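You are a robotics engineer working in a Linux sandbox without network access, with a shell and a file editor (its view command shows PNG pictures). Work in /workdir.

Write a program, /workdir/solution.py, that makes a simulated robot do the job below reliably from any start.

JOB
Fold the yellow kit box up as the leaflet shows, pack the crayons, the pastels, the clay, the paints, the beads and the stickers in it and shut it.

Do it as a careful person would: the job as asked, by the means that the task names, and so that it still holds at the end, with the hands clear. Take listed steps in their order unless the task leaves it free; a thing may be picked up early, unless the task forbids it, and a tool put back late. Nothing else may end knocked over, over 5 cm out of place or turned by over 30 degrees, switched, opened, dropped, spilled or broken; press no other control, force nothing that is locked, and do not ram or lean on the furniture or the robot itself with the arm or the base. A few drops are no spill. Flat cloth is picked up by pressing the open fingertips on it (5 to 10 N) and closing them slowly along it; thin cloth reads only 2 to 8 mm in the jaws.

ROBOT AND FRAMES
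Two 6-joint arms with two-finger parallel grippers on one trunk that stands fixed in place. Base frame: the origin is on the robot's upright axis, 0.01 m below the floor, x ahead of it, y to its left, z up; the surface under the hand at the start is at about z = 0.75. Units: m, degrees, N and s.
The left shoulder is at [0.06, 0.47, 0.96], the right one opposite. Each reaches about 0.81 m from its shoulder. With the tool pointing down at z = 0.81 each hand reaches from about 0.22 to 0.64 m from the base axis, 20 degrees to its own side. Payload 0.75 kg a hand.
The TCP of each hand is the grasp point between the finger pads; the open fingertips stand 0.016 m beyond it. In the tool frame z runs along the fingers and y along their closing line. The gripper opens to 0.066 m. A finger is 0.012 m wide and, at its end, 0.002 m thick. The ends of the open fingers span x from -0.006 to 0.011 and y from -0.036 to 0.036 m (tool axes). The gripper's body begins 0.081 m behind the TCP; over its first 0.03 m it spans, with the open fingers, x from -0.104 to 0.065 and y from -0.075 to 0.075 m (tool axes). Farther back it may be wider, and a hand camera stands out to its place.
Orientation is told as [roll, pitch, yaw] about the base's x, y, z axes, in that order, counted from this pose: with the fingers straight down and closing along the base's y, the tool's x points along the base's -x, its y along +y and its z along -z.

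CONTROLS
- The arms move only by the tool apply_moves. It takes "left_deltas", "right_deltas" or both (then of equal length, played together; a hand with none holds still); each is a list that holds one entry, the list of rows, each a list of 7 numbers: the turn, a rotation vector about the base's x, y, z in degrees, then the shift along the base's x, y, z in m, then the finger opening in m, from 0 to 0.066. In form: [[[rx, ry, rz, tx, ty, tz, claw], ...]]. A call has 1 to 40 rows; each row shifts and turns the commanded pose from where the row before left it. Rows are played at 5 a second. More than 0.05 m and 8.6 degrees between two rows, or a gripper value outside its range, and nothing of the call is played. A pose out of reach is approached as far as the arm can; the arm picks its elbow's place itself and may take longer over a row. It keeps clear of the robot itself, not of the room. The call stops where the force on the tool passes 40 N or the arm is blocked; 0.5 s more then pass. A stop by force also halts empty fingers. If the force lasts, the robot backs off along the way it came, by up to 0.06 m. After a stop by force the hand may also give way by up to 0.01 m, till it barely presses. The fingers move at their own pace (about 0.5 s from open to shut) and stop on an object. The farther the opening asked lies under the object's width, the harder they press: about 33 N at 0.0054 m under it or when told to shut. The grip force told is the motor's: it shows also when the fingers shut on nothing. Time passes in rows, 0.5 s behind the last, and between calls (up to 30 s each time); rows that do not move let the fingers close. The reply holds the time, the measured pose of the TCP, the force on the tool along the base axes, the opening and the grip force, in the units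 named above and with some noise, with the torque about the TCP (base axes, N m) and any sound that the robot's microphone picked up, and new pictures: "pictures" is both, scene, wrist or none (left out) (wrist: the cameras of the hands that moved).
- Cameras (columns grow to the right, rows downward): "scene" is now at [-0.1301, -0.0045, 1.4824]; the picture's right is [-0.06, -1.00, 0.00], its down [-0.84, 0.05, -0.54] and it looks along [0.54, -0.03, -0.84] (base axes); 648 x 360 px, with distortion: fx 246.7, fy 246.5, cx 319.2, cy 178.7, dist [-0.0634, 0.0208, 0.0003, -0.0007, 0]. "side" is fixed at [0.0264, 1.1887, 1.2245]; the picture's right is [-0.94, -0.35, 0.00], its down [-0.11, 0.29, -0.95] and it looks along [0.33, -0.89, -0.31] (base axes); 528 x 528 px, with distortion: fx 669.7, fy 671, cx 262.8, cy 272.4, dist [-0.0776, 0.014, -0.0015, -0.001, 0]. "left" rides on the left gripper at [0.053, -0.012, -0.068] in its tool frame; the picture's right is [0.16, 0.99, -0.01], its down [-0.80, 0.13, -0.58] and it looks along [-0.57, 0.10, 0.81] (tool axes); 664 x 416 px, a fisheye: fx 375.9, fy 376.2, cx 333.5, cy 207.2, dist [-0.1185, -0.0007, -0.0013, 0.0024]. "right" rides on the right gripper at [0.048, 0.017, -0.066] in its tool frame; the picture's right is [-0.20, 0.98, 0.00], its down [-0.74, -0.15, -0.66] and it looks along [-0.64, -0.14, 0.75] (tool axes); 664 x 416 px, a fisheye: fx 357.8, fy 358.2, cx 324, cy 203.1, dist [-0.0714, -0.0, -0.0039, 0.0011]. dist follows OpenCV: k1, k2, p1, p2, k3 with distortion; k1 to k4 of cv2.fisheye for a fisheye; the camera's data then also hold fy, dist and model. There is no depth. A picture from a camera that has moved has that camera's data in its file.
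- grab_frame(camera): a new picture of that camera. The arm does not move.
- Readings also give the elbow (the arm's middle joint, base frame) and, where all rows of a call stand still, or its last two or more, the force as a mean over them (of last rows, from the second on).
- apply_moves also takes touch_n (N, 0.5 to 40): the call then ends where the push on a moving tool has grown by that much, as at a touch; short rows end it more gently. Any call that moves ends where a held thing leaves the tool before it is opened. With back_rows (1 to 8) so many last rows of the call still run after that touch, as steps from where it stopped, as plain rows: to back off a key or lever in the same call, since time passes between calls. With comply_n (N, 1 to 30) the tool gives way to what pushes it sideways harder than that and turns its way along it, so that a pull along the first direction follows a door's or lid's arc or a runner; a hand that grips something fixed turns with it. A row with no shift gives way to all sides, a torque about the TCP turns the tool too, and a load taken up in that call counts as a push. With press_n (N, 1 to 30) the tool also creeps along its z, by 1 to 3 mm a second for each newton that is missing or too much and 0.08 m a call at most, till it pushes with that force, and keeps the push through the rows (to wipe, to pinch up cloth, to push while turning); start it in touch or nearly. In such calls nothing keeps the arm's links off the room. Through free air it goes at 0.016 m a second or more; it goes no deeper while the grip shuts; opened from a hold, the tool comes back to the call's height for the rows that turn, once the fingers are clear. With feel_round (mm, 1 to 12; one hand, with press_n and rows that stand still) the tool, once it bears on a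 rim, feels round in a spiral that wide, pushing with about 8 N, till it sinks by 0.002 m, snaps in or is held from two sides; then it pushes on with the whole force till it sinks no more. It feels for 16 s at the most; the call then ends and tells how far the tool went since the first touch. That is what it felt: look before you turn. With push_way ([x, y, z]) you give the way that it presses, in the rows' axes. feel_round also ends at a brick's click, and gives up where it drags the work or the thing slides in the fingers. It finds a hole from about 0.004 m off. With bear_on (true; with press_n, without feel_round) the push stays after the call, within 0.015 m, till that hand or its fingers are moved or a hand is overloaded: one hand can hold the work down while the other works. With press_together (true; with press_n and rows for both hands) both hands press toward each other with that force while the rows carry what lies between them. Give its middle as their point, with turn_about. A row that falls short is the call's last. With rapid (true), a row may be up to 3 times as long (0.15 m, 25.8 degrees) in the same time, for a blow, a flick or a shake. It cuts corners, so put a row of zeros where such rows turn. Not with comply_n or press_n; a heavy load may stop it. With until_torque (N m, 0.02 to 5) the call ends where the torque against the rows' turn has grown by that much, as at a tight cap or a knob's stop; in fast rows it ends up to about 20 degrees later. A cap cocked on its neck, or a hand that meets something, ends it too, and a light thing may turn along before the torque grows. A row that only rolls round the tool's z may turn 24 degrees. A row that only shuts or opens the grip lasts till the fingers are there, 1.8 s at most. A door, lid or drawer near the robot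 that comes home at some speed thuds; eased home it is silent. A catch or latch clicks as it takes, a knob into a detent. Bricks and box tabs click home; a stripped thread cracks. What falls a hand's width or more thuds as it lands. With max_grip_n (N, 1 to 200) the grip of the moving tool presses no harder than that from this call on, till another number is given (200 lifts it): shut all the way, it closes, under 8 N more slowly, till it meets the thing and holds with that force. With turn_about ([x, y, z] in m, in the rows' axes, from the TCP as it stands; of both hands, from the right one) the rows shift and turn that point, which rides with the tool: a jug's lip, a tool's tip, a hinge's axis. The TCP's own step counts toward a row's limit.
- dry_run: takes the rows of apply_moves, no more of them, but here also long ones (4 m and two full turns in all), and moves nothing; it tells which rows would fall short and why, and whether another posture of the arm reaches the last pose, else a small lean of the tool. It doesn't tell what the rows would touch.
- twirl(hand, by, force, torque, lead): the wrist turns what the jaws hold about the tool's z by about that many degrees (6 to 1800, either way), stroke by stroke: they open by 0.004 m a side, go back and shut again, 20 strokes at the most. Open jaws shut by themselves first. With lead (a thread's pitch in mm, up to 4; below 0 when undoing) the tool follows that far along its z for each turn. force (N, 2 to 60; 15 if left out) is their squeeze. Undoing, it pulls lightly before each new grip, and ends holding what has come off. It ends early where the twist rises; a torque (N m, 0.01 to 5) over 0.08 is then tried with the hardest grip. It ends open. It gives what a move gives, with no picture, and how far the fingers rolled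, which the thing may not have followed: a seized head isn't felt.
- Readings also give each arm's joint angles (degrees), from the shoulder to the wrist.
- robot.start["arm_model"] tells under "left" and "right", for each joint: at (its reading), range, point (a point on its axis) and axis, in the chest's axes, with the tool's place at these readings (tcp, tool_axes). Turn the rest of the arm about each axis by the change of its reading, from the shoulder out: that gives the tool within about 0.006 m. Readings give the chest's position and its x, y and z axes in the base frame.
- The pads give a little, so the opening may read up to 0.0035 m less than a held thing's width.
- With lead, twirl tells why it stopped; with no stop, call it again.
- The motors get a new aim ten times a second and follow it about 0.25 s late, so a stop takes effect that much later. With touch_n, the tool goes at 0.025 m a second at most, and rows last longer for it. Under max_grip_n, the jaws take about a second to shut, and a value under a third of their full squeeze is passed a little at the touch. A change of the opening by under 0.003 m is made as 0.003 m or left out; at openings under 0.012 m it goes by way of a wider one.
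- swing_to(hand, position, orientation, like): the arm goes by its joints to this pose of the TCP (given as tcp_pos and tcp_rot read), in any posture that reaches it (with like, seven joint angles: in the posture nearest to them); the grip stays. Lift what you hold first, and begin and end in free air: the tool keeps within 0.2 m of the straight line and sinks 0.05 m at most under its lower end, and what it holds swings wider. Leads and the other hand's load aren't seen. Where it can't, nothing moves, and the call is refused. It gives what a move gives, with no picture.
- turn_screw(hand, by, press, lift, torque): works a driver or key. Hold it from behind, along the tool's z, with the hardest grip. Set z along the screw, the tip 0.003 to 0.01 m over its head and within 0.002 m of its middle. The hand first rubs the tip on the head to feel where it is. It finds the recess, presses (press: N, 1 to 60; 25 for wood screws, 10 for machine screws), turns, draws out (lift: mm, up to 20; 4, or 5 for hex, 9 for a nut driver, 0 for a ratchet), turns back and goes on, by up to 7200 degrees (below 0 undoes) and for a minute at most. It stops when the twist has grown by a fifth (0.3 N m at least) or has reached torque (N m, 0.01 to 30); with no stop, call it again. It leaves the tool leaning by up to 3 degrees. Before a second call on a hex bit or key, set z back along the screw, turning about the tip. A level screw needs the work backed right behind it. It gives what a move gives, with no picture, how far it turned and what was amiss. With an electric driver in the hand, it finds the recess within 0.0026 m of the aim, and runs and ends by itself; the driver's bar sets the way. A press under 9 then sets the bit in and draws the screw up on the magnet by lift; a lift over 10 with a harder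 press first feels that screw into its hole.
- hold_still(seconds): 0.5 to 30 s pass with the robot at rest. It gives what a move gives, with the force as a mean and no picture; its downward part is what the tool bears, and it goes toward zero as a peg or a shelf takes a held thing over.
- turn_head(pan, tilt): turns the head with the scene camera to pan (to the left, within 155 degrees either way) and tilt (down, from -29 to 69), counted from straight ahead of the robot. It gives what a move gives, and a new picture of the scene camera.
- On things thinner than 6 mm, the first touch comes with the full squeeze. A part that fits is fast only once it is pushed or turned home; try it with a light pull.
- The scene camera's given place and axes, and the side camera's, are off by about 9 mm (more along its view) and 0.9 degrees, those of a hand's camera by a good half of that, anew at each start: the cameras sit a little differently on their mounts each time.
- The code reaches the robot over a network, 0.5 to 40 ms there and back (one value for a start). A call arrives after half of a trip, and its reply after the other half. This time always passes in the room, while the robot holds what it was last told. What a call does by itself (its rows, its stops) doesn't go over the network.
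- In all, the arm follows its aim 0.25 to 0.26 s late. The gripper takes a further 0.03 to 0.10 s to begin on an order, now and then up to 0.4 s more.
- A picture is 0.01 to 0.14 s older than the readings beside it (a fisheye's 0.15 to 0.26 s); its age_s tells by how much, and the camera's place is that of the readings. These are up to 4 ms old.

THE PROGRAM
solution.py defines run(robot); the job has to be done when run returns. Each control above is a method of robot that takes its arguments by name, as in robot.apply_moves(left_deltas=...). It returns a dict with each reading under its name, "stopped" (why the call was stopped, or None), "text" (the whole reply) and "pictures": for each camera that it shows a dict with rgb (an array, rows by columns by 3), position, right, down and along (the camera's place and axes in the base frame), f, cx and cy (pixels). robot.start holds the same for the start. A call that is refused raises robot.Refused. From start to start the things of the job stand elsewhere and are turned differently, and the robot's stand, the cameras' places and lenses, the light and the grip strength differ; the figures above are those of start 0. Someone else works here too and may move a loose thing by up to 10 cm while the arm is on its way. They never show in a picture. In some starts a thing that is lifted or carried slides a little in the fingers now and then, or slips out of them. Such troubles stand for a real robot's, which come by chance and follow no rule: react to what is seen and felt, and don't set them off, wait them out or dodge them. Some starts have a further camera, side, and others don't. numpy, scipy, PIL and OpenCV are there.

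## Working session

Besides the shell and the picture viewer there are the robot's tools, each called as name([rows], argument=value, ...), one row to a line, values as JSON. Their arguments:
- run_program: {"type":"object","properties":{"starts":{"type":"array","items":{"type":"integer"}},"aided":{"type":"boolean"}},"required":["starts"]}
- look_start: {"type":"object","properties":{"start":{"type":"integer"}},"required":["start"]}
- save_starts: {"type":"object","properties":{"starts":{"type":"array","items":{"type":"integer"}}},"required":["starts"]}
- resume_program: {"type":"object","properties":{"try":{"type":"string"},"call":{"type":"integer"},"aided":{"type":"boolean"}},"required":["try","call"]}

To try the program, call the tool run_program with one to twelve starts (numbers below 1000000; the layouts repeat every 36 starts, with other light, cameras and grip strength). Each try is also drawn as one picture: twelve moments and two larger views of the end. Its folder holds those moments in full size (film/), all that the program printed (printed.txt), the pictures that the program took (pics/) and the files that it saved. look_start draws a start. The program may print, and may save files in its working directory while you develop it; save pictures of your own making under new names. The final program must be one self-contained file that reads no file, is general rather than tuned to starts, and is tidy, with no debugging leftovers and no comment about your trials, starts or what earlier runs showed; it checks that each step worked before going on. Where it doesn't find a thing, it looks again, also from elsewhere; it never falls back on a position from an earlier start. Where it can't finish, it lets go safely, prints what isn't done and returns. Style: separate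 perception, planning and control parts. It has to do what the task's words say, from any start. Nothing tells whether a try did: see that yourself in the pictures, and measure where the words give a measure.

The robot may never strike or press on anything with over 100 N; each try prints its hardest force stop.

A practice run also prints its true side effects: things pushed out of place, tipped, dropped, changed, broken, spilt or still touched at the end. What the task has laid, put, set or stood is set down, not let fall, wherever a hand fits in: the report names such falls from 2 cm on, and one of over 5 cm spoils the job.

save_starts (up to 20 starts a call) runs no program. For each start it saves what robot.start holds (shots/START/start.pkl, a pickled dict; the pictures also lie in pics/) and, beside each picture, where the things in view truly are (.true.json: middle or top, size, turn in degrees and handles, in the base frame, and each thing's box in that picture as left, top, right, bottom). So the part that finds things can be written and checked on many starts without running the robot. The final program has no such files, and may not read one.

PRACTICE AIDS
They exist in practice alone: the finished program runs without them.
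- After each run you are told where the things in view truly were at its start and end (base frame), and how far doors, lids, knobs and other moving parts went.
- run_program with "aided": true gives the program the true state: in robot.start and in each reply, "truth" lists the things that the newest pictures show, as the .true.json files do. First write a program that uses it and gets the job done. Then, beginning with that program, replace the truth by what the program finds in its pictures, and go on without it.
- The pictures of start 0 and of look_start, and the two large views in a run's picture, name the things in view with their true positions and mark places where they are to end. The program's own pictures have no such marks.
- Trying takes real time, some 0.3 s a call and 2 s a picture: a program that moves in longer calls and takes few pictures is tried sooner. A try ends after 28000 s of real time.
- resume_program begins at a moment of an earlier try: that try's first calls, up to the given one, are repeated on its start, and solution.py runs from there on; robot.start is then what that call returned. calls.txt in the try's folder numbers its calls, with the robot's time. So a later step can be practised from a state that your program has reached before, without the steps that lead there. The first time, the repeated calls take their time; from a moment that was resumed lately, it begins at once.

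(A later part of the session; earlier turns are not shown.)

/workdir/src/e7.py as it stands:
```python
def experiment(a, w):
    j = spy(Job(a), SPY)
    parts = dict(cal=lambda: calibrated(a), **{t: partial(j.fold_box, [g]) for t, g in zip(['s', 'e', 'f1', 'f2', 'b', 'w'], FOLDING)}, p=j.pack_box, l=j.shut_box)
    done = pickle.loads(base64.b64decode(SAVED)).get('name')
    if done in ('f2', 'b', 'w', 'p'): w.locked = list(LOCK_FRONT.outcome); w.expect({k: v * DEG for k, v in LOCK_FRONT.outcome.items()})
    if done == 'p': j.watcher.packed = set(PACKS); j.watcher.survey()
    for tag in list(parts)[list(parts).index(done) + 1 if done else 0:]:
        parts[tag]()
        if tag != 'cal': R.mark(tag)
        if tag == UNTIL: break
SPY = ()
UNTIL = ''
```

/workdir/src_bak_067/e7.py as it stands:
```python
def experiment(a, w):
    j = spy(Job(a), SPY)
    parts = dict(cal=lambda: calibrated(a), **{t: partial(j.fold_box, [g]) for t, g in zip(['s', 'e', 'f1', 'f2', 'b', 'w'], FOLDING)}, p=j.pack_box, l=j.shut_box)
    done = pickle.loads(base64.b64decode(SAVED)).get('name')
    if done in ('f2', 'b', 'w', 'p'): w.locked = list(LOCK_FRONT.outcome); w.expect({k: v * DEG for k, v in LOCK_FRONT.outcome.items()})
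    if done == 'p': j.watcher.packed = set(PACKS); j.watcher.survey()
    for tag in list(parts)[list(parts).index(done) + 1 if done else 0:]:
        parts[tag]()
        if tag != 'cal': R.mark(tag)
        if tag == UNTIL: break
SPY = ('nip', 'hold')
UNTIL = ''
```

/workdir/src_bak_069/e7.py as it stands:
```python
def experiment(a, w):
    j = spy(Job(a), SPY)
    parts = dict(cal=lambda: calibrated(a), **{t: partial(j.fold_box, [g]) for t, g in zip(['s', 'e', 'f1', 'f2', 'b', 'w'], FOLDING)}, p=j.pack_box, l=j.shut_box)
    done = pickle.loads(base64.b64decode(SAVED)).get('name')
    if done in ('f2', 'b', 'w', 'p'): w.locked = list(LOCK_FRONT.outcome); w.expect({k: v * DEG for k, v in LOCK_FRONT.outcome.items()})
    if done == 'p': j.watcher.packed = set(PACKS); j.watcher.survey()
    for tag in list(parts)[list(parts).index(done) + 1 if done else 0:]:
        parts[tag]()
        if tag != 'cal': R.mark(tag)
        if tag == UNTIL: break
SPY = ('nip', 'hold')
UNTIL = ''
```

```bash
cd /workdir && wc -l src/*.py && cat e7.py && cat devwrap.py
```

```text
   111 src/10_geometry.py
   109 src/20_arm.py
    80 src/30_box.py
   203 src/40_vision.py
   214 src/45_estimate.py
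    93 src/46_locate.py
   131 src/47_things.py
   193 src/50_plan.py
   423 src/55_strokes.py
   252 src/57_steps.py
   199 src/60_control.py
   135 src/65_watch.py
   346 src/70_job.py
    38 src/base0.py
   108 src/devwrap.py
    30 src/e1.py
    25 src/e10.py
    19 src/e11.py
    10 src/e12.py
    22 src/e13.py
    15 src/e14.py
     3 src/e15.py
    12 src/e16.py
    11 src/e17.py
     7 src/e18.py
    15 src/e19.py
    41 src/e2.py
    18 src/e3.py
    22 src/e4.py
    21 src/e5.py
    14 src/e6.py
    12 src/e7.py
    17 src/e8.py
    27 src/e9.py
    27 src/kin0.py
  3003 total
```

```bash
cd /workdir && grep -n -i "fail" /tmp/mock11/say.txt | head; cat src/e7.py; cat src/devwrap.py
```

```text
162:[752] FAILED the flap does not go in
def experiment(a, w):
    j = spy(Job(a), SPY)
    parts = dict(cal=lambda: calibrated(a), **{t: partial(j.fold_box, [g]) for t, g in zip(['s', 'e', 'f1', 'f2', 'b', 'w'], FOLDING)}, p=j.pack_box, l=j.shut_box)
    done = pickle.loads(base64.b64decode(SAVED)).get('name')
    if done in ('f2', 'b', 'w', 'p'): w.locked = list(LOCK_FRONT.outcome); w.expect({k: v * DEG for k, v in LOCK_FRONT.outcome.items()})
    if done == 'p': j.watcher.packed = set(PACKS); j.watcher.survey()
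    for tag in list(parts)[list(parts).index(done) + 1 if done else 0:]:
        parts[tag]()
        if tag != 'cal': R.mark(tag)
        if tag == UNTIL: break
SPY = ()
UNTIL = ''
import pickle, time, base64, traceback
np.set_printoptions(precision=1, suppress=True, linewidth=200)
class Recorder:
    """dev only: logs every call and checkpoints"""
    def __init__(s, robot, n0=0):
        s.r = robot; s.start = robot.start; s.Refused = robot.Refused; s.n = n0; s.log = []; s.marks = {}; s.ctx = None; s.truth = robot.start.get('truth'); s.lines = []
        s.rec('start', {}, robot.start)
    def rec(s, name, kw, res):
        e = {k: v for k, v in res.items() if k not in ('pictures', 'text')}
        e['pictures'] = {c: {k: v for k, v in p.items() if k != 'rgb'} for c, p in res.get('pictures', {}).items()}
        e['extra'] = [l for l in res['text'].split('\n') if not l.startswith(('left', 'right', 'chest', 'head', 'time', 'taken', 'stops so far'))]
        e.update(n=s.n, call=name, kw=kw)
        if e['extra']: s.say('!', ' '.join(e['extra']).replace('the force on the tool passed its limit', 'FORCE').split('the hardest at')[-1][:70])
        if s.ctx:
            a = s.ctx; e['state'] = a.world.state.copy(); e['mounts'] = dict(a.world.mounts); e['things'] = {k: tuple(v) for k, v in a.world.things.items()}
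            e['servo'] = {h: dict(q=v.q, w=v.width, target=tuple(v.target), lean=v.lean.copy(), bias=v.bias.copy(), command=v.command) for h, v in a.servos.items()}
        if res.get('truth'): s.truth = res['truth']
        if 'time_s' in res: s.last = res
        s.log.append(e)
    def say(s, *a): s.lines.append(f'[{s.n}] ' + ' '.join(map(str, a)))
    def __getattr__(s, name):
        def f(**kw):
            res = getattr(s.r, name)(**kw); s.n += 1; s.rec(name, kw, res); return res
        return f
    def mark(s, name, extra=None):
        a = s.ctx
        s.marks[name] = pickle.loads(pickle.dumps(dict(n=s.n, extra=extra, world=(a.world.state, a.world.covariance, a.world.mounts), things={k: tuple(v) for k, v in a.world.things.items()}, offset=s.__dict__.get('offset'), outline=a.world.table_outline, casts=a.world.casts,
            servo={h: dict(q=v.q, width=v.width, target=tuple(v.target), lean=v.lean, bias=v.bias, command=v.command) for h, v in a.servos.items()})))
        s.say('== mark', name, 't', s.last['time_s'] if 'last' in s.__dict__ else '')
    def save(s):
        pickle.dump(dict(log=s.log, marks=s.marks), open('log.pkl', 'wb')); open('say.txt', 'w').write('\n'.join(s.lines) + '\n')
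def restore(robot, M):
    rec = Recorder(robot, M.get('n', 0)); w = World({h: Kinematics(h) for h in HANDS})
    if 'world' in M: w.state, w.covariance, w.mounts = M['world']
    w.things = {k: Solid(*v) for k, v in M.get('things', {}).items()}; rec.offset = M.get('offset'); w.table_outline = M.get('outline', w.table_outline); w.casts = M.get('casts', {})
    if 'servo' in M:
        a = Arms.__new__(Arms); a.robot, a.world, a.servos, a.offsets, a.clicks = rec, w, {}, dict.fromkeys(HANDS, 0 * Z), 0
        for h, d in M['servo'].items():
            v = Servo.__new__(Servo); v.__dict__.update(d, kinematics=w.kinematics[h], target=Row(*d['target'])); a.servos[h] = v
    else: a = Arms(rec, w)
    rec.ctx = a
    global R; R = rec
    return a
def tell(tag, *hands):
    a = R.ctx; B = inverse(a.world.box)
    for h in hands:
        R.say(tag, h[0], 'at', transform(B, a.tip(h)[:3, 3]) / MM, 'miss', B[:3, :3] @ a.miss(h) / MM, 'push', B[:3, :3] @ a.servos[h].push(), 'F', np.round(B[:3, :3] @ R.last[h + '_wrist_force']).astype(int), 'w %.0f' % (a.servos[h].width / MM))
def short(n): return ''.join(x[0] for x in n.replace('yellow kit box ', '').split())
def snap(tag, *cams):
    for c in cams: R.grab_frame(camera=c)
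    if R.truth:
        b = [t for t in R.truth if t['name'] == 'yellow kit box']
        R.say(tag, 'TRUE', *['tilt %s' % t['tilt'] for t in b if t['tilt']], ' '.join(sorted('%s=%.1f' % (short(t['name']), t['now']) for t in R.truth if abs(t.get('now', 0)) > .5 and not (short(t['name']) in ('fw', 'iw', 'wt', 'lfe', 'rfe', 'ls', 'rs') and R.ctx.world.angles['lid flap'] > 1))))
def run(robot):
    global SAVED
    if robot.start.get('time_s', 1) == 0 and 'MOCK' not in globals(): SAVED = base64.b64encode(pickle.dumps({}))
    a = restore(robot, pickle.loads(base64.b64decode(SAVED)))
    try: experiment(a, a.world)
    except Exception as e: R.say('Traceback', *['%s:%d' % (f.name, f.lineno) for f in traceback.extract_tb(e.__traceback__)[-6:]], repr(e)[:150])
    finally: R.save()
def tool(w, p, pointing, closing, off=0):
    z = unit(pointing); y = unit(np.array(closing) - z * (z @ closing))
    return w.box @ pose(np.array(p) * MM - y * off, np.stack([np.cross(y, z), y, z], 1))
def lean(d, a): return -Z * np.cos(a * DEG) - unit(d) * np.sin(a * DEG)
def now(n): return ([x['now'] for x in R.truth if x['name'].endswith(n)] + [np.nan])[0]
def spy(job, pics=()):
    play, begin = job.play, job.begin
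    def wrapped(phase, W=None, *more, **kw):
        if not W: return
        r = play(phase, W, *more, **kw)
        if phase in pics and phase in W.stroke: tell(phase, W.hand); snap(phase, W.hand)
        return r
    def begun(*plans):
        R.say('plan', plans[0].make.func.__name__[:9], *['%s %.2f %s' % (p.hand[0], p.cost, [v for k, v in p.make.keywords.items() if k not in ('motion', 'bend', 'press', 'pack')]) for p in plans]); return begin(*plans)
    def surveyed(expected=None, before=None, busy=None, survey=job.watcher.survey):
        n = len(R.log); s0 = job.world.state.copy(); views = survey(expected, before, busy); R.log[-1]['survey'] = (s0, expected, before, busy, list(job.world.locked)); check(n, expected); return views
    def inspected(name, near, inspect=job.watcher.inspect):
        p = inspect(name, near); T = [t for t in R.truth or () if t['name'] == name]; w = R.ctx.world
        R.log[-1]['inspect'] = (name, tuple(near), p and tuple(p))
        if p and T and 'MOCK' not in globals():
            c = transform(R.offset, T[0]['centre'])
            R.say('pack', name, 'err', (p.pose[:3, 3] - c) / MM, 'turn %.0f' % ((np.arctan2(p.pose[1, 0], p.pose[0, 0]) / DEG - T[0].get('turn', T[0].get('yaw', 0)) + 45) % 90 - 45), 'w %.0f' % (p.size[1] / MM), 'in box', transform(inverse(w.box), c) / MM)
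        else: R.say('pack', name, bool(p), bool(T))
        return p
    job.play, job.begin, job.watcher.survey, job.watcher.inspect = wrapped, begun, surveyed, inspected
    return job
SYNC = False
def check(n, expected):
    w = R.ctx.world; T = list({t['name']: t for e in R.log[n:] if e['pictures'] for t in e.get('truth', ())}.values())
    if 'MOCK' in globals() or not T: return R.say('seen', *['%s=%.0f' % (short(k), w.angles[k] / DEG) for k in expected or ()])
    A = {t['name'][15:]: t['now'] * DEG for t in T if 'now' in t}
    B = R.offset @ true_pose(T, {**w.angles, **A}); D = inverse(B) @ w.box
    R.say('seen err %.1f %.1f %.1f' % (D[0, 3] / MM, D[1, 3] / MM, D[1, 0] / DEG), *['%s=%.0f/%.0f' % (short(k), w.angles[k] / DEG, A.get(k, np.nan) / DEG) for k in HINGES if k in (expected or ()) or abs(A.get(k, w.angles[k]) - w.angles[k]) > 6 * DEG])
    R.log[-1]['true'] = (B, A, expected)
    if SYNC: w.expect(A); w.state[w.slots['box'][2:5]] = np.arctan2(B[1, 0], B[0, 0]), B[0, 3], B[1, 3]
def true_pose(T, angles):
    F = panel_frames(angles); A = []; B = []
    for t in T:
        n = t['name'].replace('yellow kit box ', '')
        if n == 'yellow kit box': A.append((0, 0)); B.append(t['centre'][:2])
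        if n in HINGES: A.append(transform(F[n], PANELS[n].pivot)[:2]); B.append(t['pivot'][:2])
    A = np.array(A); B = np.array(B); a = A - A.mean(0); b = B - B.mean(0)
    M = pose(axes=rotation(Z * np.arctan2((a[:, 0] * b[:, 1] - a[:, 1] * b[:, 0]).sum(), (a * b).sum()))); M[:2, 3] = B.mean(0) - M[:2, :2] @ A.mean(0)
    return M
def calibrated(a):
    Watcher(a).calibrate(); w = a.world; R.offset = w.box @ inverse(pose(w.table * Z) @ true_pose(R.start['truth'], {})); R.mark('cal')
    T = {t['name']: t for t in R.start['truth']}
    R.say('table %.4f' % w.table, 'leaflet' in w.things, *[(transform(inverse(R.offset), w.things[n].pose[:3, 3]) - T[n]['centre'])[:2] / MM if n in w.things and n in T else n for n in PACKS])
```

```bash
cd /workdir && cat src/70_job.py src/65_watch.py
```

```text
# ======================================================================================
# The job
# ======================================================================================
SETTING_TIME = 6  # seconds for which a crease is held so that it keeps its share of the bend
OVERSHOOT = 11 * MM  # a pushing finger that gets this far beyond its aim has lost the card
PACK_GRIP = 12  # newtons


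class Job:
    def __init__(self, arms):
        self.arms, self.world, self.watcher = arms, arms.world, Watcher(arms)

    def slide_box(self, *groups):
        """Slides the box if that eases a step of each group; tells whether it has."""
        choices = [pairings(self.world, steps) for steps in groups]
        costs = [best_team(self.world, pairs).cost for pairs in choices]
        return self.slide(max(costs) > EASY and better_placement(self.world, choices, sum(costs) - 0.5))

    def slide(self, drag):
        if drag:
            self.attempt(self.drag, drag)
            self.watcher.survey()
        return bool(drag)

    def attempt(self, action, *plans):
        """Tells whether an action ran to its end; if not, the hands back off."""
        try:
            action(*plans)
        except Failure as failure:
            R.say('FAILED', str(failure)[:80])
            self.arms.back_off()
            return False
        return True

    def play(self, phase, *plans, **options):
        paths = {plan.hand: plan.stroke[phase] for plan in plans if phase in plan.stroke}
        if paths:
            self.arms.move(paths, **options)

    def bear_down(self, phase, plan, factors, slack):
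        """Plays a phase with ever more downward force till the hand is down; tells whether it came close to that."""
        for factor in factors:
            self.arms.move({plan.hand: [point._replace(load=point.load * [1, 1, factor, 1, 1, 1]) for point in plan.stroke[phase]]}, rest=1)
            R.say('pressed %.1f' % (self.arms.miss(plan.hand)[2] / MM))
            if self.arms.miss(plan.hand)[2] < slack:
                break
        return self.arms.miss(plan.hand)[2] < slack + 5 * MM

    def begin(self, *plans):
        self.arms.swing({**PARKING, **self.arms.first_stations(*plans)})
        self.play("approach", *plans, rest=1)
        R.say('hop! %.1f' % (max(self.arms.miss(plan.hand)[2] for plan in plans) / MM))
        if any(self.arms.miss(plan.hand)[2] > 10 * MM for plan in plans):
            raise Failure("a hand has come down on something")
        self.arms.settle(plans[0].hand)

    def drag(self, plan):
        self.begin(plan)
        self.play("grip", plan, max_grip_n=25, rest=4)
        self.play("drag", plan, rest=1)
        self.world.move_box(plan.make.keywords["motion"])
        self.play("release", plan, max_grip_n=200)
        self.play("leave", plan)

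    def hold_down(self, worker, holder):
        """The holding hand presses the box down and leans against the push that is to come."""
        pushes = [point.load * [1, 1, 0, 0, 0, 0] for phase in worker.stroke.values() for point in phase]
        hold = holder.stroke["hold"][0]
        self.arms.land({plan.hand: plan.stroke["land"][0] for plan in (worker, holder) if "land" in plan.stroke})
        self.play("grip", holder, rest=3)
        self.arms.move({holder.hand: [hold, hold._replace(load=hold.load - 0.5 * max(pushes, key=np.linalg.norm))]})

    def wedge(self, worker, inward):
        """Slides the outer finger up to a flap's edge; it hops higher if it sticks to the table."""
        arms, hand = self.arms, worker.hand
        arms.land({hand: worker.stroke["land"][0]})
        table = arms.lower_finger(hand)[2]
        for height in MM * np.array([0, 1.5, 3.5, 6]):
            arms.move({hand: [shifted(point, height * Z) for point in worker.stroke["hop"]]})
            R.say('hop %.1f z %.1f' % (arms.miss(hand) @ inward / MM, arms.miss(hand)[2] / MM))
            if arms.miss(hand) @ inward > -3 * MM or arms.lower_finger(hand)[2] > table + 0.6 * MM:
                break
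        self.play("wedge", worker)
        R.say('wedge %.1f z %.1f' % (arms.miss(hand) @ inward / MM, arms.miss(hand)[2] / MM))

    def pry(self, worker):
        """Works the outer finger under a flat flap's edge."""
        arms, hand, jog = self.arms, worker.hand, worker.stroke["jog"][0]
        inward, table = unit(jog.load[:3] * [1, 1, 0]), arms.lower_finger(hand)[2]
        wanted = jog.tip[2, 3] - worker.stroke["land"][0].tip[2, 3]
        for _ in range(3):
            self.wedge(worker, inward)
            if arms.miss(hand) @ inward < OVERSHOOT:
                break
            arms.offsets[hand] = arms.offsets[hand] - 3 * MM * inward
            self.play("retreat", worker)
        else:
            raise Failure("the finger slides over the card")
        for _ in range(4):
            arms.move({hand: [jog]}, rest=1)
            rise = arms.lower_finger(hand)[2] - table
            if rise > 0.65 * wanted:
                break
            jog = shifted(jog, (wanted - rise) * Z)
        R.say('rise %.1f in %.1f' % (rise / MM, arms.miss(hand) @ inward / MM))
        if arms.miss(hand) @ inward < OVERSHOOT:
            arms.offsets[hand] = arms.offsets[hand] + np.clip(arms.miss(hand) @ inward, -5 * MM, 5 * MM) * inward
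        self.play("back", worker)
        self.wedge(worker, inward)
        if "loosen" in worker.stroke:
            self.play("loosen", worker)
            self.play("retreat", worker)
            self.wedge(worker, inward)

    def fold(self, worker, holder):
        self.begin(worker, holder)
        self.hold_down(worker, holder)
        if "wedge" in worker.stroke:
            self.pry(worker)
        self.play("lift", worker)
        if "nip" in worker.stroke:
            self.play("nip", worker)
            self.arms.wait(SETTING_TIME)
        self.play("grip", worker, rest=3)
        self.play("fold", worker)
        if worker.make.func is ear_folding:
            self.arms.settle(worker.hand)
        self.arms.wait(SETTING_TIME)
        self.play("unload", worker)
        self.play("leave", worker)
        self.play("leave", holder)

    def lock_front(self, worker, holder):
        self.begin(worker, holder)
        self.hold_down(worker, holder)
        self.play("stand", worker, max_grip_n=30)
        self.play("roll", worker)
        if not self.bear_down("bend", worker, (1, 1.6, 2.2), 5 * MM):
            raise Failure("the inner wall does not roll over")
        clicks = self.arms.clicks
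        for _ in range(5):
            for phase, rest in (("close", 2), ("squeeze", 7), ("rock", 3)):
                self.play(phase, worker, max_grip_n=30, rest=rest)
            if self.arms.servos[worker.hand].width < 0.013:
                for phase, grip in (("regrip", 10), ("drag", 10), ("home", 20)):
                    self.play(phase, worker, max_grip_n=grip, rest=6)
            self.play("reopen", worker, max_grip_n=200)
            if self.arms.clicks > clicks:
                break
        else:
            raise Failure("the tabs do not click home")
        self.play("leave", worker)
        self.play("leave", holder)

    def shut_lid(self, swing, holder):
        """The right hand swings the lid over and hands it to the left one, which tucks the flap in."""
        self.begin(swing, holder)
        self.hold_down(swing, holder)
        self.play("fold", swing, rest=2)
        self.play("straddle", swing, rest=3)
        self.play("leave", holder)
        self.play("lower", swing)
        self.watcher.survey(LID_HELD, self.world.angles, busy=swing.hand)
        if lid_turn(self.world) < 115:
            raise Failure("the lid has slipped from the fingers")
        self.watcher.survey(LID_HELD, busy=swing.hand)
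        _, _, tuck, backer = best_team(self.world, pairings(self.world, [TUCK_FLAP]))
        if not tuck:
            raise Failure("the flap is out of reach")
        self.tuck_flap(tuck, backer, swing)

    def tuck_flap(self, tuck, backer, *relieved):
        """Lowers the lid with its flap held back, and farther back if it lands on the front wall."""
        arms = self.arms
        for plan, before in ((tuck, ()), (backer, relieved)):
            self.play("leave", *before)
            arms.swing(arms.first_stations(plan))
            self.play("approach", plan)
            self.play("meet", plan)
        for _ in range(3):
            self.play("hold", tuck, backer)
            if arms.miss(tuck.hand)[2] < 6 * MM:
                break
            arms.offsets[tuck.hand] = arms.offsets[tuck.hand] + 6 * MM * self.world.box[:3, 1]
        else:
            raise Failure("the flap does not go in")
        arms.offsets[tuck.hand] = 0 * Z
        self.play("unload", tuck, backer, rest=1)
        self.world.expect({"lid flap": 87 * DEG})
        self.play("open", tuck)
        self.press_home(tuck)
        self.play("leave", backer)

    def press_lid(self, plan, idle):
        self.begin(plan, idle)
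        self.press_home(plan)

    def press_home(self, plan):
        if not self.bear_down("press", plan, (1, 3, 6), 0):
            raise Failure("the lid does not go down")
        self.arms.wait(SETTING_TIME)
        self.play("leave", plan)

    def perform(self, *groups):
        """Does the easiest step of the first group and looks at the result; returns the step if it has worked."""
        for _ in range(3):
            if not self.slide_box(*groups):
                break
        _, step, worker, holder = best_team(self.world, pairings(self.world, groups[0]))
        if not step:
            raise Failure("there is no room for the hands")
        action = {front_locking: self.lock_front, lid_swinging: self.shut_lid, flap_tucking: self.tuck_flap,
                  lid_pressing: self.press_lid}.get(step.make, self.fold)
        before = self.world.angles
        finished = self.attempt(action, worker, holder)
        self.watcher.survey(step.outcome, before)
        return step if finished and self.has_worked(step) else None

    def work_off(self, steps):
        """Does steps till the pictures show that each has worked."""
        for _ in range(len(steps) + 3):
            done = self.perform(steps)
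            steps = [step for step in steps if step is not done]
            if not steps:
                return
        if not all(map(self.has_worked, steps)):
            raise Failure(f"the {next(iter(steps[0].outcome))} does not stay folded")

    def has_worked(self, step):
        return all(self.world.angles[name] >= least * DEG for name, least in zip(step.outcome, np.atleast_1d(step.least)))

    def is_holding(self, plan):
        return abs(self.arms.servos[plan.hand].width - plan.make.keywords["pack"].size[1]) < 0.009

    def set_down(self, plan):
        arms, hand = self.arms, plan.hand
        arms.swing({hand: arms.station(hand, plan.stroke["lift"][-1])}, carrying=True)
        self.play("lower", plan, rest=1, carrying=True)
        arms.settle(hand)
        self.play("sink", plan, carrying=True)
        arms.land({hand: plan.stroke["set"][0]})
        self.play("release", plan, max_grip_n=200, rest=3)
        self.play("leave", plan)

    def transfer(self, take, put):
        self.begin(take)
        self.play("reach", take)
        self.arms.land({take.hand: take.stroke["touch"][0]})
        R.say('hop@ %.1f' % (self.arms.offsets[take.hand][2] / MM))
        if self.arms.offsets[take.hand][2] > 9 * MM:
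            raise Failure("a finger has come down on a pack")
        self.play("grip", take, max_grip_n=PACK_GRIP, rest=7)
        if not self.is_holding(take):
            raise Failure("the fingers have missed the pack")
        self.play("lift", take, carrying=True)
        try:
            self.set_down(put)
        except Slip:
            raise
        except Failure:
            if self.arms.servos[put.hand].target.width == 0 and self.is_holding(take):
                self.play("lift", put, carrying=True)
                self.set_down(take)
            raise

    def rake(self, plan):
        self.begin(plan)
        self.arms.land({plan.hand: plan.stroke["set"][0]})
        self.play("rake", plan)
        self.play("leave", plan)

    def plan_packing(self, name):
        """The way to bring a pack into the box. Where there is none, the box or the pack is to be moved first."""
        world = self.world
        team = plan_transfer(world, name, slots(world, name))
        if team is not NO_TEAM or self.slide_box([packing_step(world, name)]):
            return team
        rake = plan_rake(world, name)
        if rake:
            self.attempt(self.rake, rake)
            return NO_TEAM
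        team = plan_transfer(world, name, nearer_spots(world, name))
        if team is NO_TEAM:
            self.slide(plan_room(world, corners(world.things[name])))
        return team

    def pack(self, name, pack):
        """Lays a pack, last seen as `pack`, in its place. One that has fallen into the box is laid down anew."""
        world, watcher, laid = self.world, self.watcher, True
        for tries in range(9):
            if pack and laid and is_packed(world, name, pack, neatly=tries < 4):
                watcher.packed.add(name)
                world.things.pop(name, None)
                return
            watcher.packed.discard(name)
            take = None
            if pack:
                world.things[name] = pack
                _, _, take, put = self.plan_packing(name)
            else:
                world.things.pop(name, None)
                self.slide(plan_room(world, transform(world.box, HIDING_PLACES)))
            laid = not take or self.attempt(self.transfer, take, put)
            pack = watcher.recheck(name, put.make.keywords["pack"]) if take and laid else watcher.search(name)
        raise Failure(f"the {name} cannot be brought into the box")

    def fold_box(self, groups=FOLDING):
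        for steps in groups:
            self.work_off(steps)
            if steps[0] is LOCK_FRONT:
                self.world.locked = list(LOCK_FRONT.outcome)
                self.watcher.survey(LOCK_FRONT.outcome)

    def pack_box(self):
        """The packs on that side go first toward which the box stands. Then all are checked once more."""
        world = self.world
        self.slide_box(*([packing_step(world, name)] for name in PACKS))
        for name in sorted(PACKS, key=lambda name: packing_step(world, name).hands != [nearer_hand(world.box)]):
            self.pack(name, self.watcher.search(name))
        self.watcher.survey()
        for name in PACKS:
            self.pack(name, self.watcher.recheck(name, slots(world, name)[0]))

    def shut_box(self):
        for _ in range(7):
            turn = lid_turn(self.world)
            steps = [PRESS_LID] if turn > 171 else [LIFT_LID, SWING_LID, TUCK_FLAP][np.searchsorted((8, LID_OVER), turn):]
            if self.perform(*([step] for step in steps)) and lid_turn(self.world) > 175:
                return
        raise Failure("the lid does not stay shut")


def run(robot):
    arms = Arms(robot, World({hand: Kinematics(hand) for hand in HANDS}))
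    job = Job(arms)
    parts = {"finding the box": job.watcher.calibrate, "folding it": job.fold_box, "packing it": job.pack_box, "shutting it": job.shut_box}
    try:
        for name, part in list(parts.items()):
            part()
            del parts[name]
    except (Failure, robot.Refused) as failure:
        print(f"Not done: {', '.join(parts)} ({failure}).")
        arms.back_off()
    job.attempt(arms.swing, PARKING)


# ======================================================================================
# Control: looking
# ======================================================================================
CALIBRATION_VIEWS = 7
PLATE_POINTS = np.array(list(itertools.product(np.linspace(0, 0.16, 8), np.linspace(-0.35, 0.35, 20), [0.83])))


class Watcher:
    """Takes the cameras to where they see what is needed and keeps the world up to date."""

    def __init__(self, arms):
        self.arms, self.world, self.robot = arms, arms.world, arms.robot
        self.packed = set()
        self.cameras = {view.camera: View(view.camera, view.lens, view.joints, {view.camera: AJAR}) for view in arms.look(*HANDS)}

    def go(self, stations, rest=0):
        try:
            self.arms.swing(stations, rest)
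        except Failure:
            self.arms.back_off()
            self.arms.swing(stations, rest)

    def overview(self, pan=0):
        self.go(PARKING)
        return self.arms.views(self.robot.turn_head(pan=pan, tilt=52))[0]

    def note_things(self, view):
        """Updates the things around the box; tells which packs were seen."""
        seen = find_packs(view, self.world, [name for name in PACKS if name not in self.packed])
        self.world.things.update(seen)
        return seen

    def look_from(self, *plans):
        self.go(self.arms.first_stations(*plans), rest=3)
        return self.arms.look(*(plan.hand for plan in plans))

    def survey(self, expected=None, before=None, busy=None):
        """Finds the box anew, first from the head and then with the hands, of which one may be busy.

        `expected` holds the degrees to which creases have gone; where that is in doubt, `before` holds their former angles.
        """
        world, expected = self.world, {name: angle * DEG for name, angle in (expected or {}).items()}
        changes = {name: angle - before[name] for name, angle in expected.items() if before}
        world.expect(expected)
        state, scene = world.state.copy(), self.arms.look("scene")[0] if busy else self.overview()
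        locate_box(world, changes, scene)
        self.note_things(scene)
        plans = plan_survey(world, self.cameras, changes, {busy: self.arms.servos[busy].q} if busy else {})
        views = self.look_from(*plans) if plans else []
        world.state = state
        R.say('agreeing', locate_box(world, changes, scene, *views))
        return views

    def inspect(self, name, near):
        """A pack as the hands' cameras show it near a place, or None."""
        world, best, pack = self.world, -1, near
        for plan in itertools.islice(plan_views(world, near.pose[:3, 3]), 3):
            self.go({other(plan.hand): PARKING[other(plan.hand)]})
            view, = self.look_from(plan)
            found = find_pack_near(view, world, name, near)
            best, pack = max((best, pack), (plainness(view, world, name, found), found), key=lambda entry: entry[0])
            if best > 0.62:
                break
        return pack

    def search(self, name):
        """Finds a pack on the table, looking to both sides if need be, or else on the box."""
        for pan in (0, 30, -30):
            if name in self.note_things(self.overview(pan)):
                return self.inspect(name, self.world.things[name]) or self.note_things(self.overview(pan)).get(name)
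            for view in self.survey() if pan == 0 else ():
                pack = find_pack_near(view, self.world, name)
                if pack:
                    return self.inspect(name, pack)
        return None

    def recheck(self, name, laid):
        """Finds a pack that has been laid down. One that shows nowhere is too like the card, and lies as it was laid."""
        return self.inspect(name, laid) or self.search(name) or laid

    def calibration_postures(self, hand):
        """Postures as unlike each other as can be, from all of which the hand sees the flat blank."""
        targets = {"left": (-0.08, 0.03), "right": (0.05, 0.22)}[hand]
        choices = dict(target=[y * Y for y in targets], distance=(0.22, 0.3), lean=(10, 25, 40),
                       bearing=range(-120, 121, 40), spin=range(-150, 151, 60))
        tips = np.array([plan.stroke["approach"][0].tip for plan in Options(self.world, hand, viewing, choices, margin=0.04).plans()
                         if plan.cost < 1.8])
        options = self.world.joints_for(hand, tips[(tips @ self.world.mounts[hand])[:, 2, 2] < -0.65])
        chosen = [options[0]]
        while len(chosen) < CALIBRATION_VIEWS:
            chosen.append(options[np.argmax(cdist(options, chosen, "seuclidean", V=options.var(0)).min(1))])
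        return sorted(chosen, key=lambda q: q[5])

    def calibrate(self):
        """Finds the flat box and, by it, the errors of the arms and the cameras.

        The grey base plate gives the head camera's colour cast, and the table that of the others.
        """
        world = self.world
        for view in self.arms.views(self.robot.start):
            if view.camera in HANDS:
                given = inverse(world.kinematics[view.camera].read_tcp(self.robot.start)) @ view.given_pose
                world.mounts[view.camera] = fit_mount(view, given)
        world.casts["scene"] = typical_colour([self.overview()], PLATE_POINTS)
        for pan in (0, 25, -25):
            scene = self.overview(pan)
            score, x, y, yaw = search_blank(scene, scene.given_pose)
            if score > 0.5:
                break
        else:
            raise Failure("the flat box is not to be seen")
        world.state[world.slots["box"]] = 0, 0, yaw, x, y, TABLE_GUESS
        self.note_room(scene)
        table = transform(world.box, (EDGE_POINTS + 0.05 * EDGE_OUTWARDS)[BLANK_RIM])
        table, views = table[sample(scene.mask("table"), scene.project(scene.given_pose, table)) > 0.9], [scene]
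        for hand in HANDS:
            taken = []
            for q in self.calibration_postures(hand):
                self.go({**PARKING, hand: (q, OPEN)}, rest=3)
                taken += self.arms.look(hand)
            world.casts[hand] = typical_colour(taken, table) / typical_colour([scene], table)
            views += [view.balanced(world.casts[hand]) for view in taken]
        guesses = [align_to_blank(view, inverse(world.box) @ world.eye(view)) for view in views]
        agreeing = world.refine(views, match_outline, (4, 4, 4, 8, 5, 3, 3), guesses)
        R.say('agreeing', agreeing)
        self.note_room(scene)

    def note_room(self, view):
        world, eye = self.world, self.world.eye(view)
        world.table_outline, leaflet = find_table(view, eye, world.table), find_leaflet(view, eye, world.table)
        if leaflet:
            world.things["leaflet"] = leaflet
        self.note_things(view)
```

run_program(starts=[50,63,65,66,88,93,100,103,106,109,112,115], aided=true)

```text
start 50: the program ran to its end; ended at 1680 s after 761 calls; force stops 0; side effects: none; picture: runs/072_start50/film.png
truly, at the start (base frame, m): yellow kit box middle [0.443, 0.137, 0.734], turned 178.0 degrees; crayons middle [0.318, 0.474, 0.741], turned -138.0 degrees; yellow kit box inside top [0.443, 0.135, 0.736], turned 178.0 degrees; pastels middle [0.654, -0.35, 0.742], turned 104.0 degrees; clay middle [0.455, 0.42, 0.743], turned -113.0 degrees; paints middle [0.438, -0.362, 0.742], turned -131.0 degrees; beads middle [0.631, -0.115, 0.743], turned -78.0 degrees; stickers middle [0.552, 0.46, 0.741], turned -88.0 degrees; yellow kit box right lid wing middle [0.326, -0.092, 0.734], turned to 0.0 degrees (shut 90.0, open 0.0); yellow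 kit box right back ear middle [0.319, 0.024, 0.734], turned to 0.0 degrees (shut 90.0, open 0.0); yellow kit box inner wall middle [0.448, 0.31, 0.734], turned to 0.0 degrees (shut 90.0, open 0.0); yellow kit box wall top middle [0.447, 0.282, 0.734], turned to -0.0 degrees (shut 90.0, open 0.0); yellow kit box front wall middle [0.446, 0.253, 0.734], turned to -0.0 degrees (shut 90.0, open 0.0); yellow kit box lid middle [0.437, -0.092, 0.734], turned to 0.0 degrees (shut 90.0, open 0.0); yellow kit box right front ear middle [0.325, 0.257, 0.734], turned to -0.0 degrees (shut 90.0, open 0.0); yellow kit box back wall middle [0.44, 0.02, 0.734], turned to -0.0 degrees (shut 90.0, open 0.0)
truly, at the end (base frame, m): yellow kit box middle [0.365, -0.053, 0.734], turned -169.0 degrees; crayons middle [0.405, -0.019, 0.744], turned -79.0 degrees; yellow kit box inside top [0.365, -0.054, 0.736], turned -169.0 degrees; pastels middle [0.324, -0.104, 0.745], turned 100.0 degrees; clay middle [0.356, -0.02, 0.746], turned 104.0 degrees; paints middle [0.304, -0.03, 0.745], turned -79.0 degrees; beads middle [0.427, -0.097, 0.746], turned 100.0 degrees; stickers middle [0.374, -0.105, 0.744], turned 102.0 degrees; yellow kit box lid middle [0.366, -0.06, 0.781], turned to 94.5 degrees (shut 90.0, open 0.0); yellow kit box wall top middle [0.349, 0.034, 0.785], turned to 83.2 degrees (shut 90.0, open 0.0); yellow kit box left lid wing middle [0.453, -0.041, 0.761], turned to 101.0 degrees (shut 90.0, open 0.0); yellow kit box left side middle [0.46, -0.035, 0.759], turned to 89.6 degrees (shut 90.0, open 0.0); yellow kit box right back ear middle [0.314, -0.152, 0.759], turned to 89.6 degrees (shut 90.0, open 0.0); yellow kit box inner wall middle [0.349, 0.031, 0.76],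 turned to 97.2 degrees (shut 90.0, open 0.0); yellow kit box lid flap middle [0.35, 0.027, 0.757], turned to 83.7 degrees (shut 90.0, open 0.0); yellow kit box front wall middle [0.348, 0.038, 0.759], turned to 89.5 degrees (shut 90.0, open 0.0)
truly, parts that move: yellow kit box right lid wing turns from 90 (shut) to 0 (open) degrees: 0 at the start, 0 to 172 on the way, 101.6 at the end; yellow kit box right back ear turns from 90 (shut) to 0 (open) degrees: 0 at the start, -15.1 to 155.7 on the way, 89.6 at the end; yellow kit box inner wall turns from 90 (shut) to 0 (open) degrees: 0 at the start, 0 to 109.1 on the way, 97.2 at the end; yellow kit box wall top turns from 90 (shut) to 0 (open) degrees: -0 at the start, -0 to 97.6 on the way, 83.2 at the end; yellow kit box front wall turns from 90 (shut) to 0 (open) degrees: -0 at the start, -0 to 90.5 on the way, 89.5 at the end; yellow kit box lid turns from 90 (shut) to 0 (open) degrees: 0 at the start, -1.9 to 94.5 on the way, 94.5 at the end; yellow kit box right front ear turns from 90 (shut) to 0 (open) degrees: -0 at the start, -1.2 to 136.2 on the way, 89.6 at the end; yellow kit box back wall turns from 90 (shut) to 0 (open) degrees: -0 at the start, -0.3 to 90.5 on the way, 87.7 at the end

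start 63: the program ran to its end; ended at 1571 s after 700 calls; force stops 1, the hardest at 40 N; side effects: none; picture: runs/072_start63/film.png
truly, at the start (base frame, m): yellow kit box middle [0.359, 0.084, 0.736], turned 178.0 degrees; crayons middle [0.415, -0.408, 0.743], turned -104.0 degrees; yellow kit box inside top [0.359, 0.082, 0.737], turned 178.0 degrees; pastels middle [0.693, -0.356, 0.744], turned -139.0 degrees; clay middle [0.639, 0.344, 0.745], turned -41.0 degrees; paints middle [0.245, 0.373, 0.743], turned 178.0 degrees; beads middle [0.541, -0.464, 0.745], turned -156.0 degrees; stickers middle [0.41, 0.37, 0.742], turned -125.0 degrees; yellow kit box front wall middle [0.362, 0.2, 0.736], turned to -0.0 degrees (shut 90.0, open 0.0); yellow kit box wall top middle [0.363, 0.229, 0.736], turned to -0.0 degrees (shut 90.0, open 0.0); yellow kit box right front ear middle [0.241, 0.205, 0.736], turned to -0.0 degrees (shut 90.0, open 0.0); yellow kit box right lid wing middle [0.241, -0.145, 0.736], turned to 0.0 degrees (shut 90.0, open 0.0); yellow kit box right back ear middle [0.234, -0.029, 0.736], turned to 0.0 degrees (shut 90.0, open 0.0); yellow kit box right side middle [0.237, 0.087, 0.736], turned to 0.0 degrees (shut 90.0, open 0.0); yellow kit box inner wall middle [0.364, 0.256, 0.736], turned to 0.0 degrees (shut 90.0, open 0.0); yellow kit box lid middle [0.352, -0.145, 0.736], turned to 0.0 degrees (shut 90.0, open 0.0)
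truly, at the end (base frame, m): yellow kit box middle [0.355, -0.024, 0.736], turned -163.0 degrees; crayons middle [0.391, 0.011, 0.746], turned 107.0 degrees; yellow kit box inside top [0.355, -0.026, 0.737], turned -163.0 degrees; pastels middle [0.319, -0.079, 0.747], turned 105.0 degrees; clay middle [0.335, 0.001, 0.748], turned -76.0 degrees; paints middle [0.289, -0.002, 0.746], turned 108.0 degrees; beads middle [0.423, -0.065, 0.748], turned -75.0 degrees; stickers middle [0.374, -0.071, 0.745], turned -75.0 degrees; yellow kit box lid middle [0.357, -0.031, 0.783], turned to 94.3 degrees (shut 90.0, open 0.0); yellow kit box right lid wing middle [0.272, -0.054, 0.763], turned to 101.3 degrees (shut 90.0, open 0.0); yellow kit box wall top middle [0.329, 0.061, 0.786], turned to 81.9 degrees (shut 90.0, open 0.0); yellow kit box right side middle [0.262, -0.052, 0.761], turned to 89.6 degrees (shut 90.0, open 0.0); yellow kit box back wall middle [0.382, -0.113, 0.761], turned to 87.7 degrees (shut 90.0, open 0.0); yellow kit box left back ear middle [0.446, -0.089, 0.761], turned to 89.7 degrees (shut 90.0, open 0.0); yellow kit box right front ear middle [0.265, 0.041, 0.761], turned to 89.6 degrees (shut 90.0, open 0.0); yellow kit box inner wall middle [0.33, 0.057, 0.762], turned to 97.2 degrees (shut 90.0, open 0.0)
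truly, parts that move: yellow kit box front wall turns from 90 (shut) to 0 (open) degrees: -0 at the start, -0 to 91.8 on the way, 89.5 at the end; yellow kit box wall top turns from 90 (shut) to 0 (open) degrees: -0 at the start, -0 to 96.8 on the way, 81.9 at the end; yellow kit box right front ear turns from 90 (shut) to 0 (open) degrees: -0 at the start, -7.8 to 137.7 on the way, 89.6 at the end; yellow kit box right lid wing turns from 90 (shut) to 0 (open) degrees: 0 at the start, 0 to 172 on the way, 101.3 at the end; yellow kit box right back ear turns from 90 (shut) to 0 (open) degrees: 0 at the start, -7.8 to 156.2 on the way, 89.7 at the end; yellow kit box right side turns from 90 (shut) to 0 (open) degrees: 0 at the start, 0 to 138.3 on the way, 89.6 at the end; yellow kit box inner wall turns from 90 (shut) to 0 (open) degrees: 0 at the start, 0 to 109.2 on the way, 97.2 at the end; yellow kit box lid turns from 90 (shut) to 0 (open) degrees: 0 at the start, -1.6 to 94.3 on the way, 94.3 at the end

start 65: the program ran to its end; ended at 1875 s after 844 calls; force stops 4, the hardest at 61 N; side effects: none; picture: runs/072_start65/film.png
truly, at the start (base frame, m): yellow kit box middle [0.418, -0.062, 0.741], turned -171.0 degrees; crayons middle [0.288, -0.513, 0.748], turned -105.0 degrees; yellow kit box inside top [0.419, -0.064, 0.742], turned -171.0 degrees; pastels middle [0.279, -0.377, 0.749], turned -12.0 degrees; clay middle [0.44, -0.566, 0.751], turned 178.0 degrees; paints middle [0.493, 0.171, 0.748], turned -168.0 degrees; beads middle [0.592, 0.223, 0.75], turned 22.0 degrees; stickers middle [0.342, 0.329, 0.747], turned 62.0 degrees; yellow kit box wall top middle [0.395, 0.081, 0.741], turned to -0.0 degrees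 (shut 90.0, open 0.0); yellow kit box front wall middle [0.4, 0.053, 0.741], turned to -0.0 degrees (shut 90.0, open 0.0); yellow kit box inner wall middle [0.391, 0.108, 0.741], turned to 0.0 degrees (shut 90.0, open 0.0); yellow kit box right front ear middle [0.28, 0.034, 0.741], turned to -0.0 degrees (shut 90.0, open 0.0); yellow kit box lid middle [0.454, -0.288, 0.741], turned to 0.0 degrees (shut 90.0, open 0.0); yellow kit box right lid wing middle [0.345, -0.309, 0.741], turned to 0.0 degrees (shut 90.0, open 0.0); yellow kit box back wall middle [0.437, -0.178, 0.741], turned to -0.0 degrees (shut 90.0, open 0.0); yellow kit box right back ear middle [0.317, -0.196, 0.741], turned to 0.0 degrees (shut 90.0, open 0.0)
truly, at the end (base frame, m): yellow kit box middle [0.451, 0.028, 0.741], turned 172.0 degrees; crayons middle [0.515, 0.055, 0.751], turned 82.0 degrees; yellow kit box inside top [0.451, 0.026, 0.742], turned 172.0 degrees; pastels middle [0.389, 0.014, 0.752], turned 82.0 degrees; clay middle [0.451, 0.048, 0.754], turned 80.0 degrees; paints middle [0.399, 0.084, 0.751], turned 82.0 degrees; beads middle [0.509, -0.016, 0.753], turned -98.0 degrees; stickers middle [0.446, -0.031, 0.75], turned 81.0 degrees; yellow kit box lid flap middle [0.443, -0.028, 0.954], turned to 51.3 degrees (shut 90.0, open 0.0); yellow kit box lid middle [0.437, -0.071, 0.863], turned to 55.4 degrees (shut 90.0, open 0.0); yellow kit box right lid wing middle [0.353, -0.039, 0.861], turned to 103.1 degrees (shut 90.0, open 0.0); yellow kit box left lid wing middle [0.526, -0.064, 0.861], turned to 103.2 degrees (shut 90.0, open 0.0); yellow kit box right side middle [0.356, 0.041, 0.766], turned to 91.5 degrees (shut 90.0, open 0.0); yellow kit box right back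 ear middle [0.371, -0.051, 0.765], turned to 89.4 degrees (shut 90.0, open 0.0); yellow kit box back wall middle [0.436, -0.079, 0.76], turned to 50.7 degrees (shut 90.0, open 0.0); yellow kit box right front ear middle [0.397, 0.124, 0.765], turned to 89.6 degrees (shut 90.0, open 0.0)
truly, parts that move: yellow kit box wall top turns from 90 (shut) to 0 (open) degrees: -0 at the start, -0 to 97 on the way, 81.1 at the end; yellow kit box front wall turns from 90 (shut) to 0 (open) degrees: -0 at the start, -0 to 91.4 on the way, 89.5 at the end; yellow kit box inner wall turns from 90 (shut) to 0 (open) degrees: 0 at the start, 0 to 109.4 on the way, 98 at the end; yellow kit box right front ear turns from 90 (shut) to 0 (open) degrees: -0 at the start, -18.8 to 134.9 on the way, 89.6 at the end; yellow kit box lid turns from 90 (shut) to 0 (open) degrees: 0 at the start, -1.8 to 109.8 on the way, 55.4 at the end; yellow kit box right lid wing turns from 90 (shut) to 0 (open) degrees: 0 at the start, 0 to 167.7 on the way, 103.1 at the end; yellow kit box back wall turns from 90 (shut) to 0 (open) degrees: -0 at the start, -0.3 to 90.3 on the way, 50.7 at the end; yellow kit box right back ear turns from 90 (shut) to 0 (open) degrees: 0 at the start, -18.8 to 154 on the way, 89.4 at the end

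start 66: the program ran to its end; ended at 2025 s after 950 calls; force stops 0; side effects: none; picture: runs/072_start66/film.png
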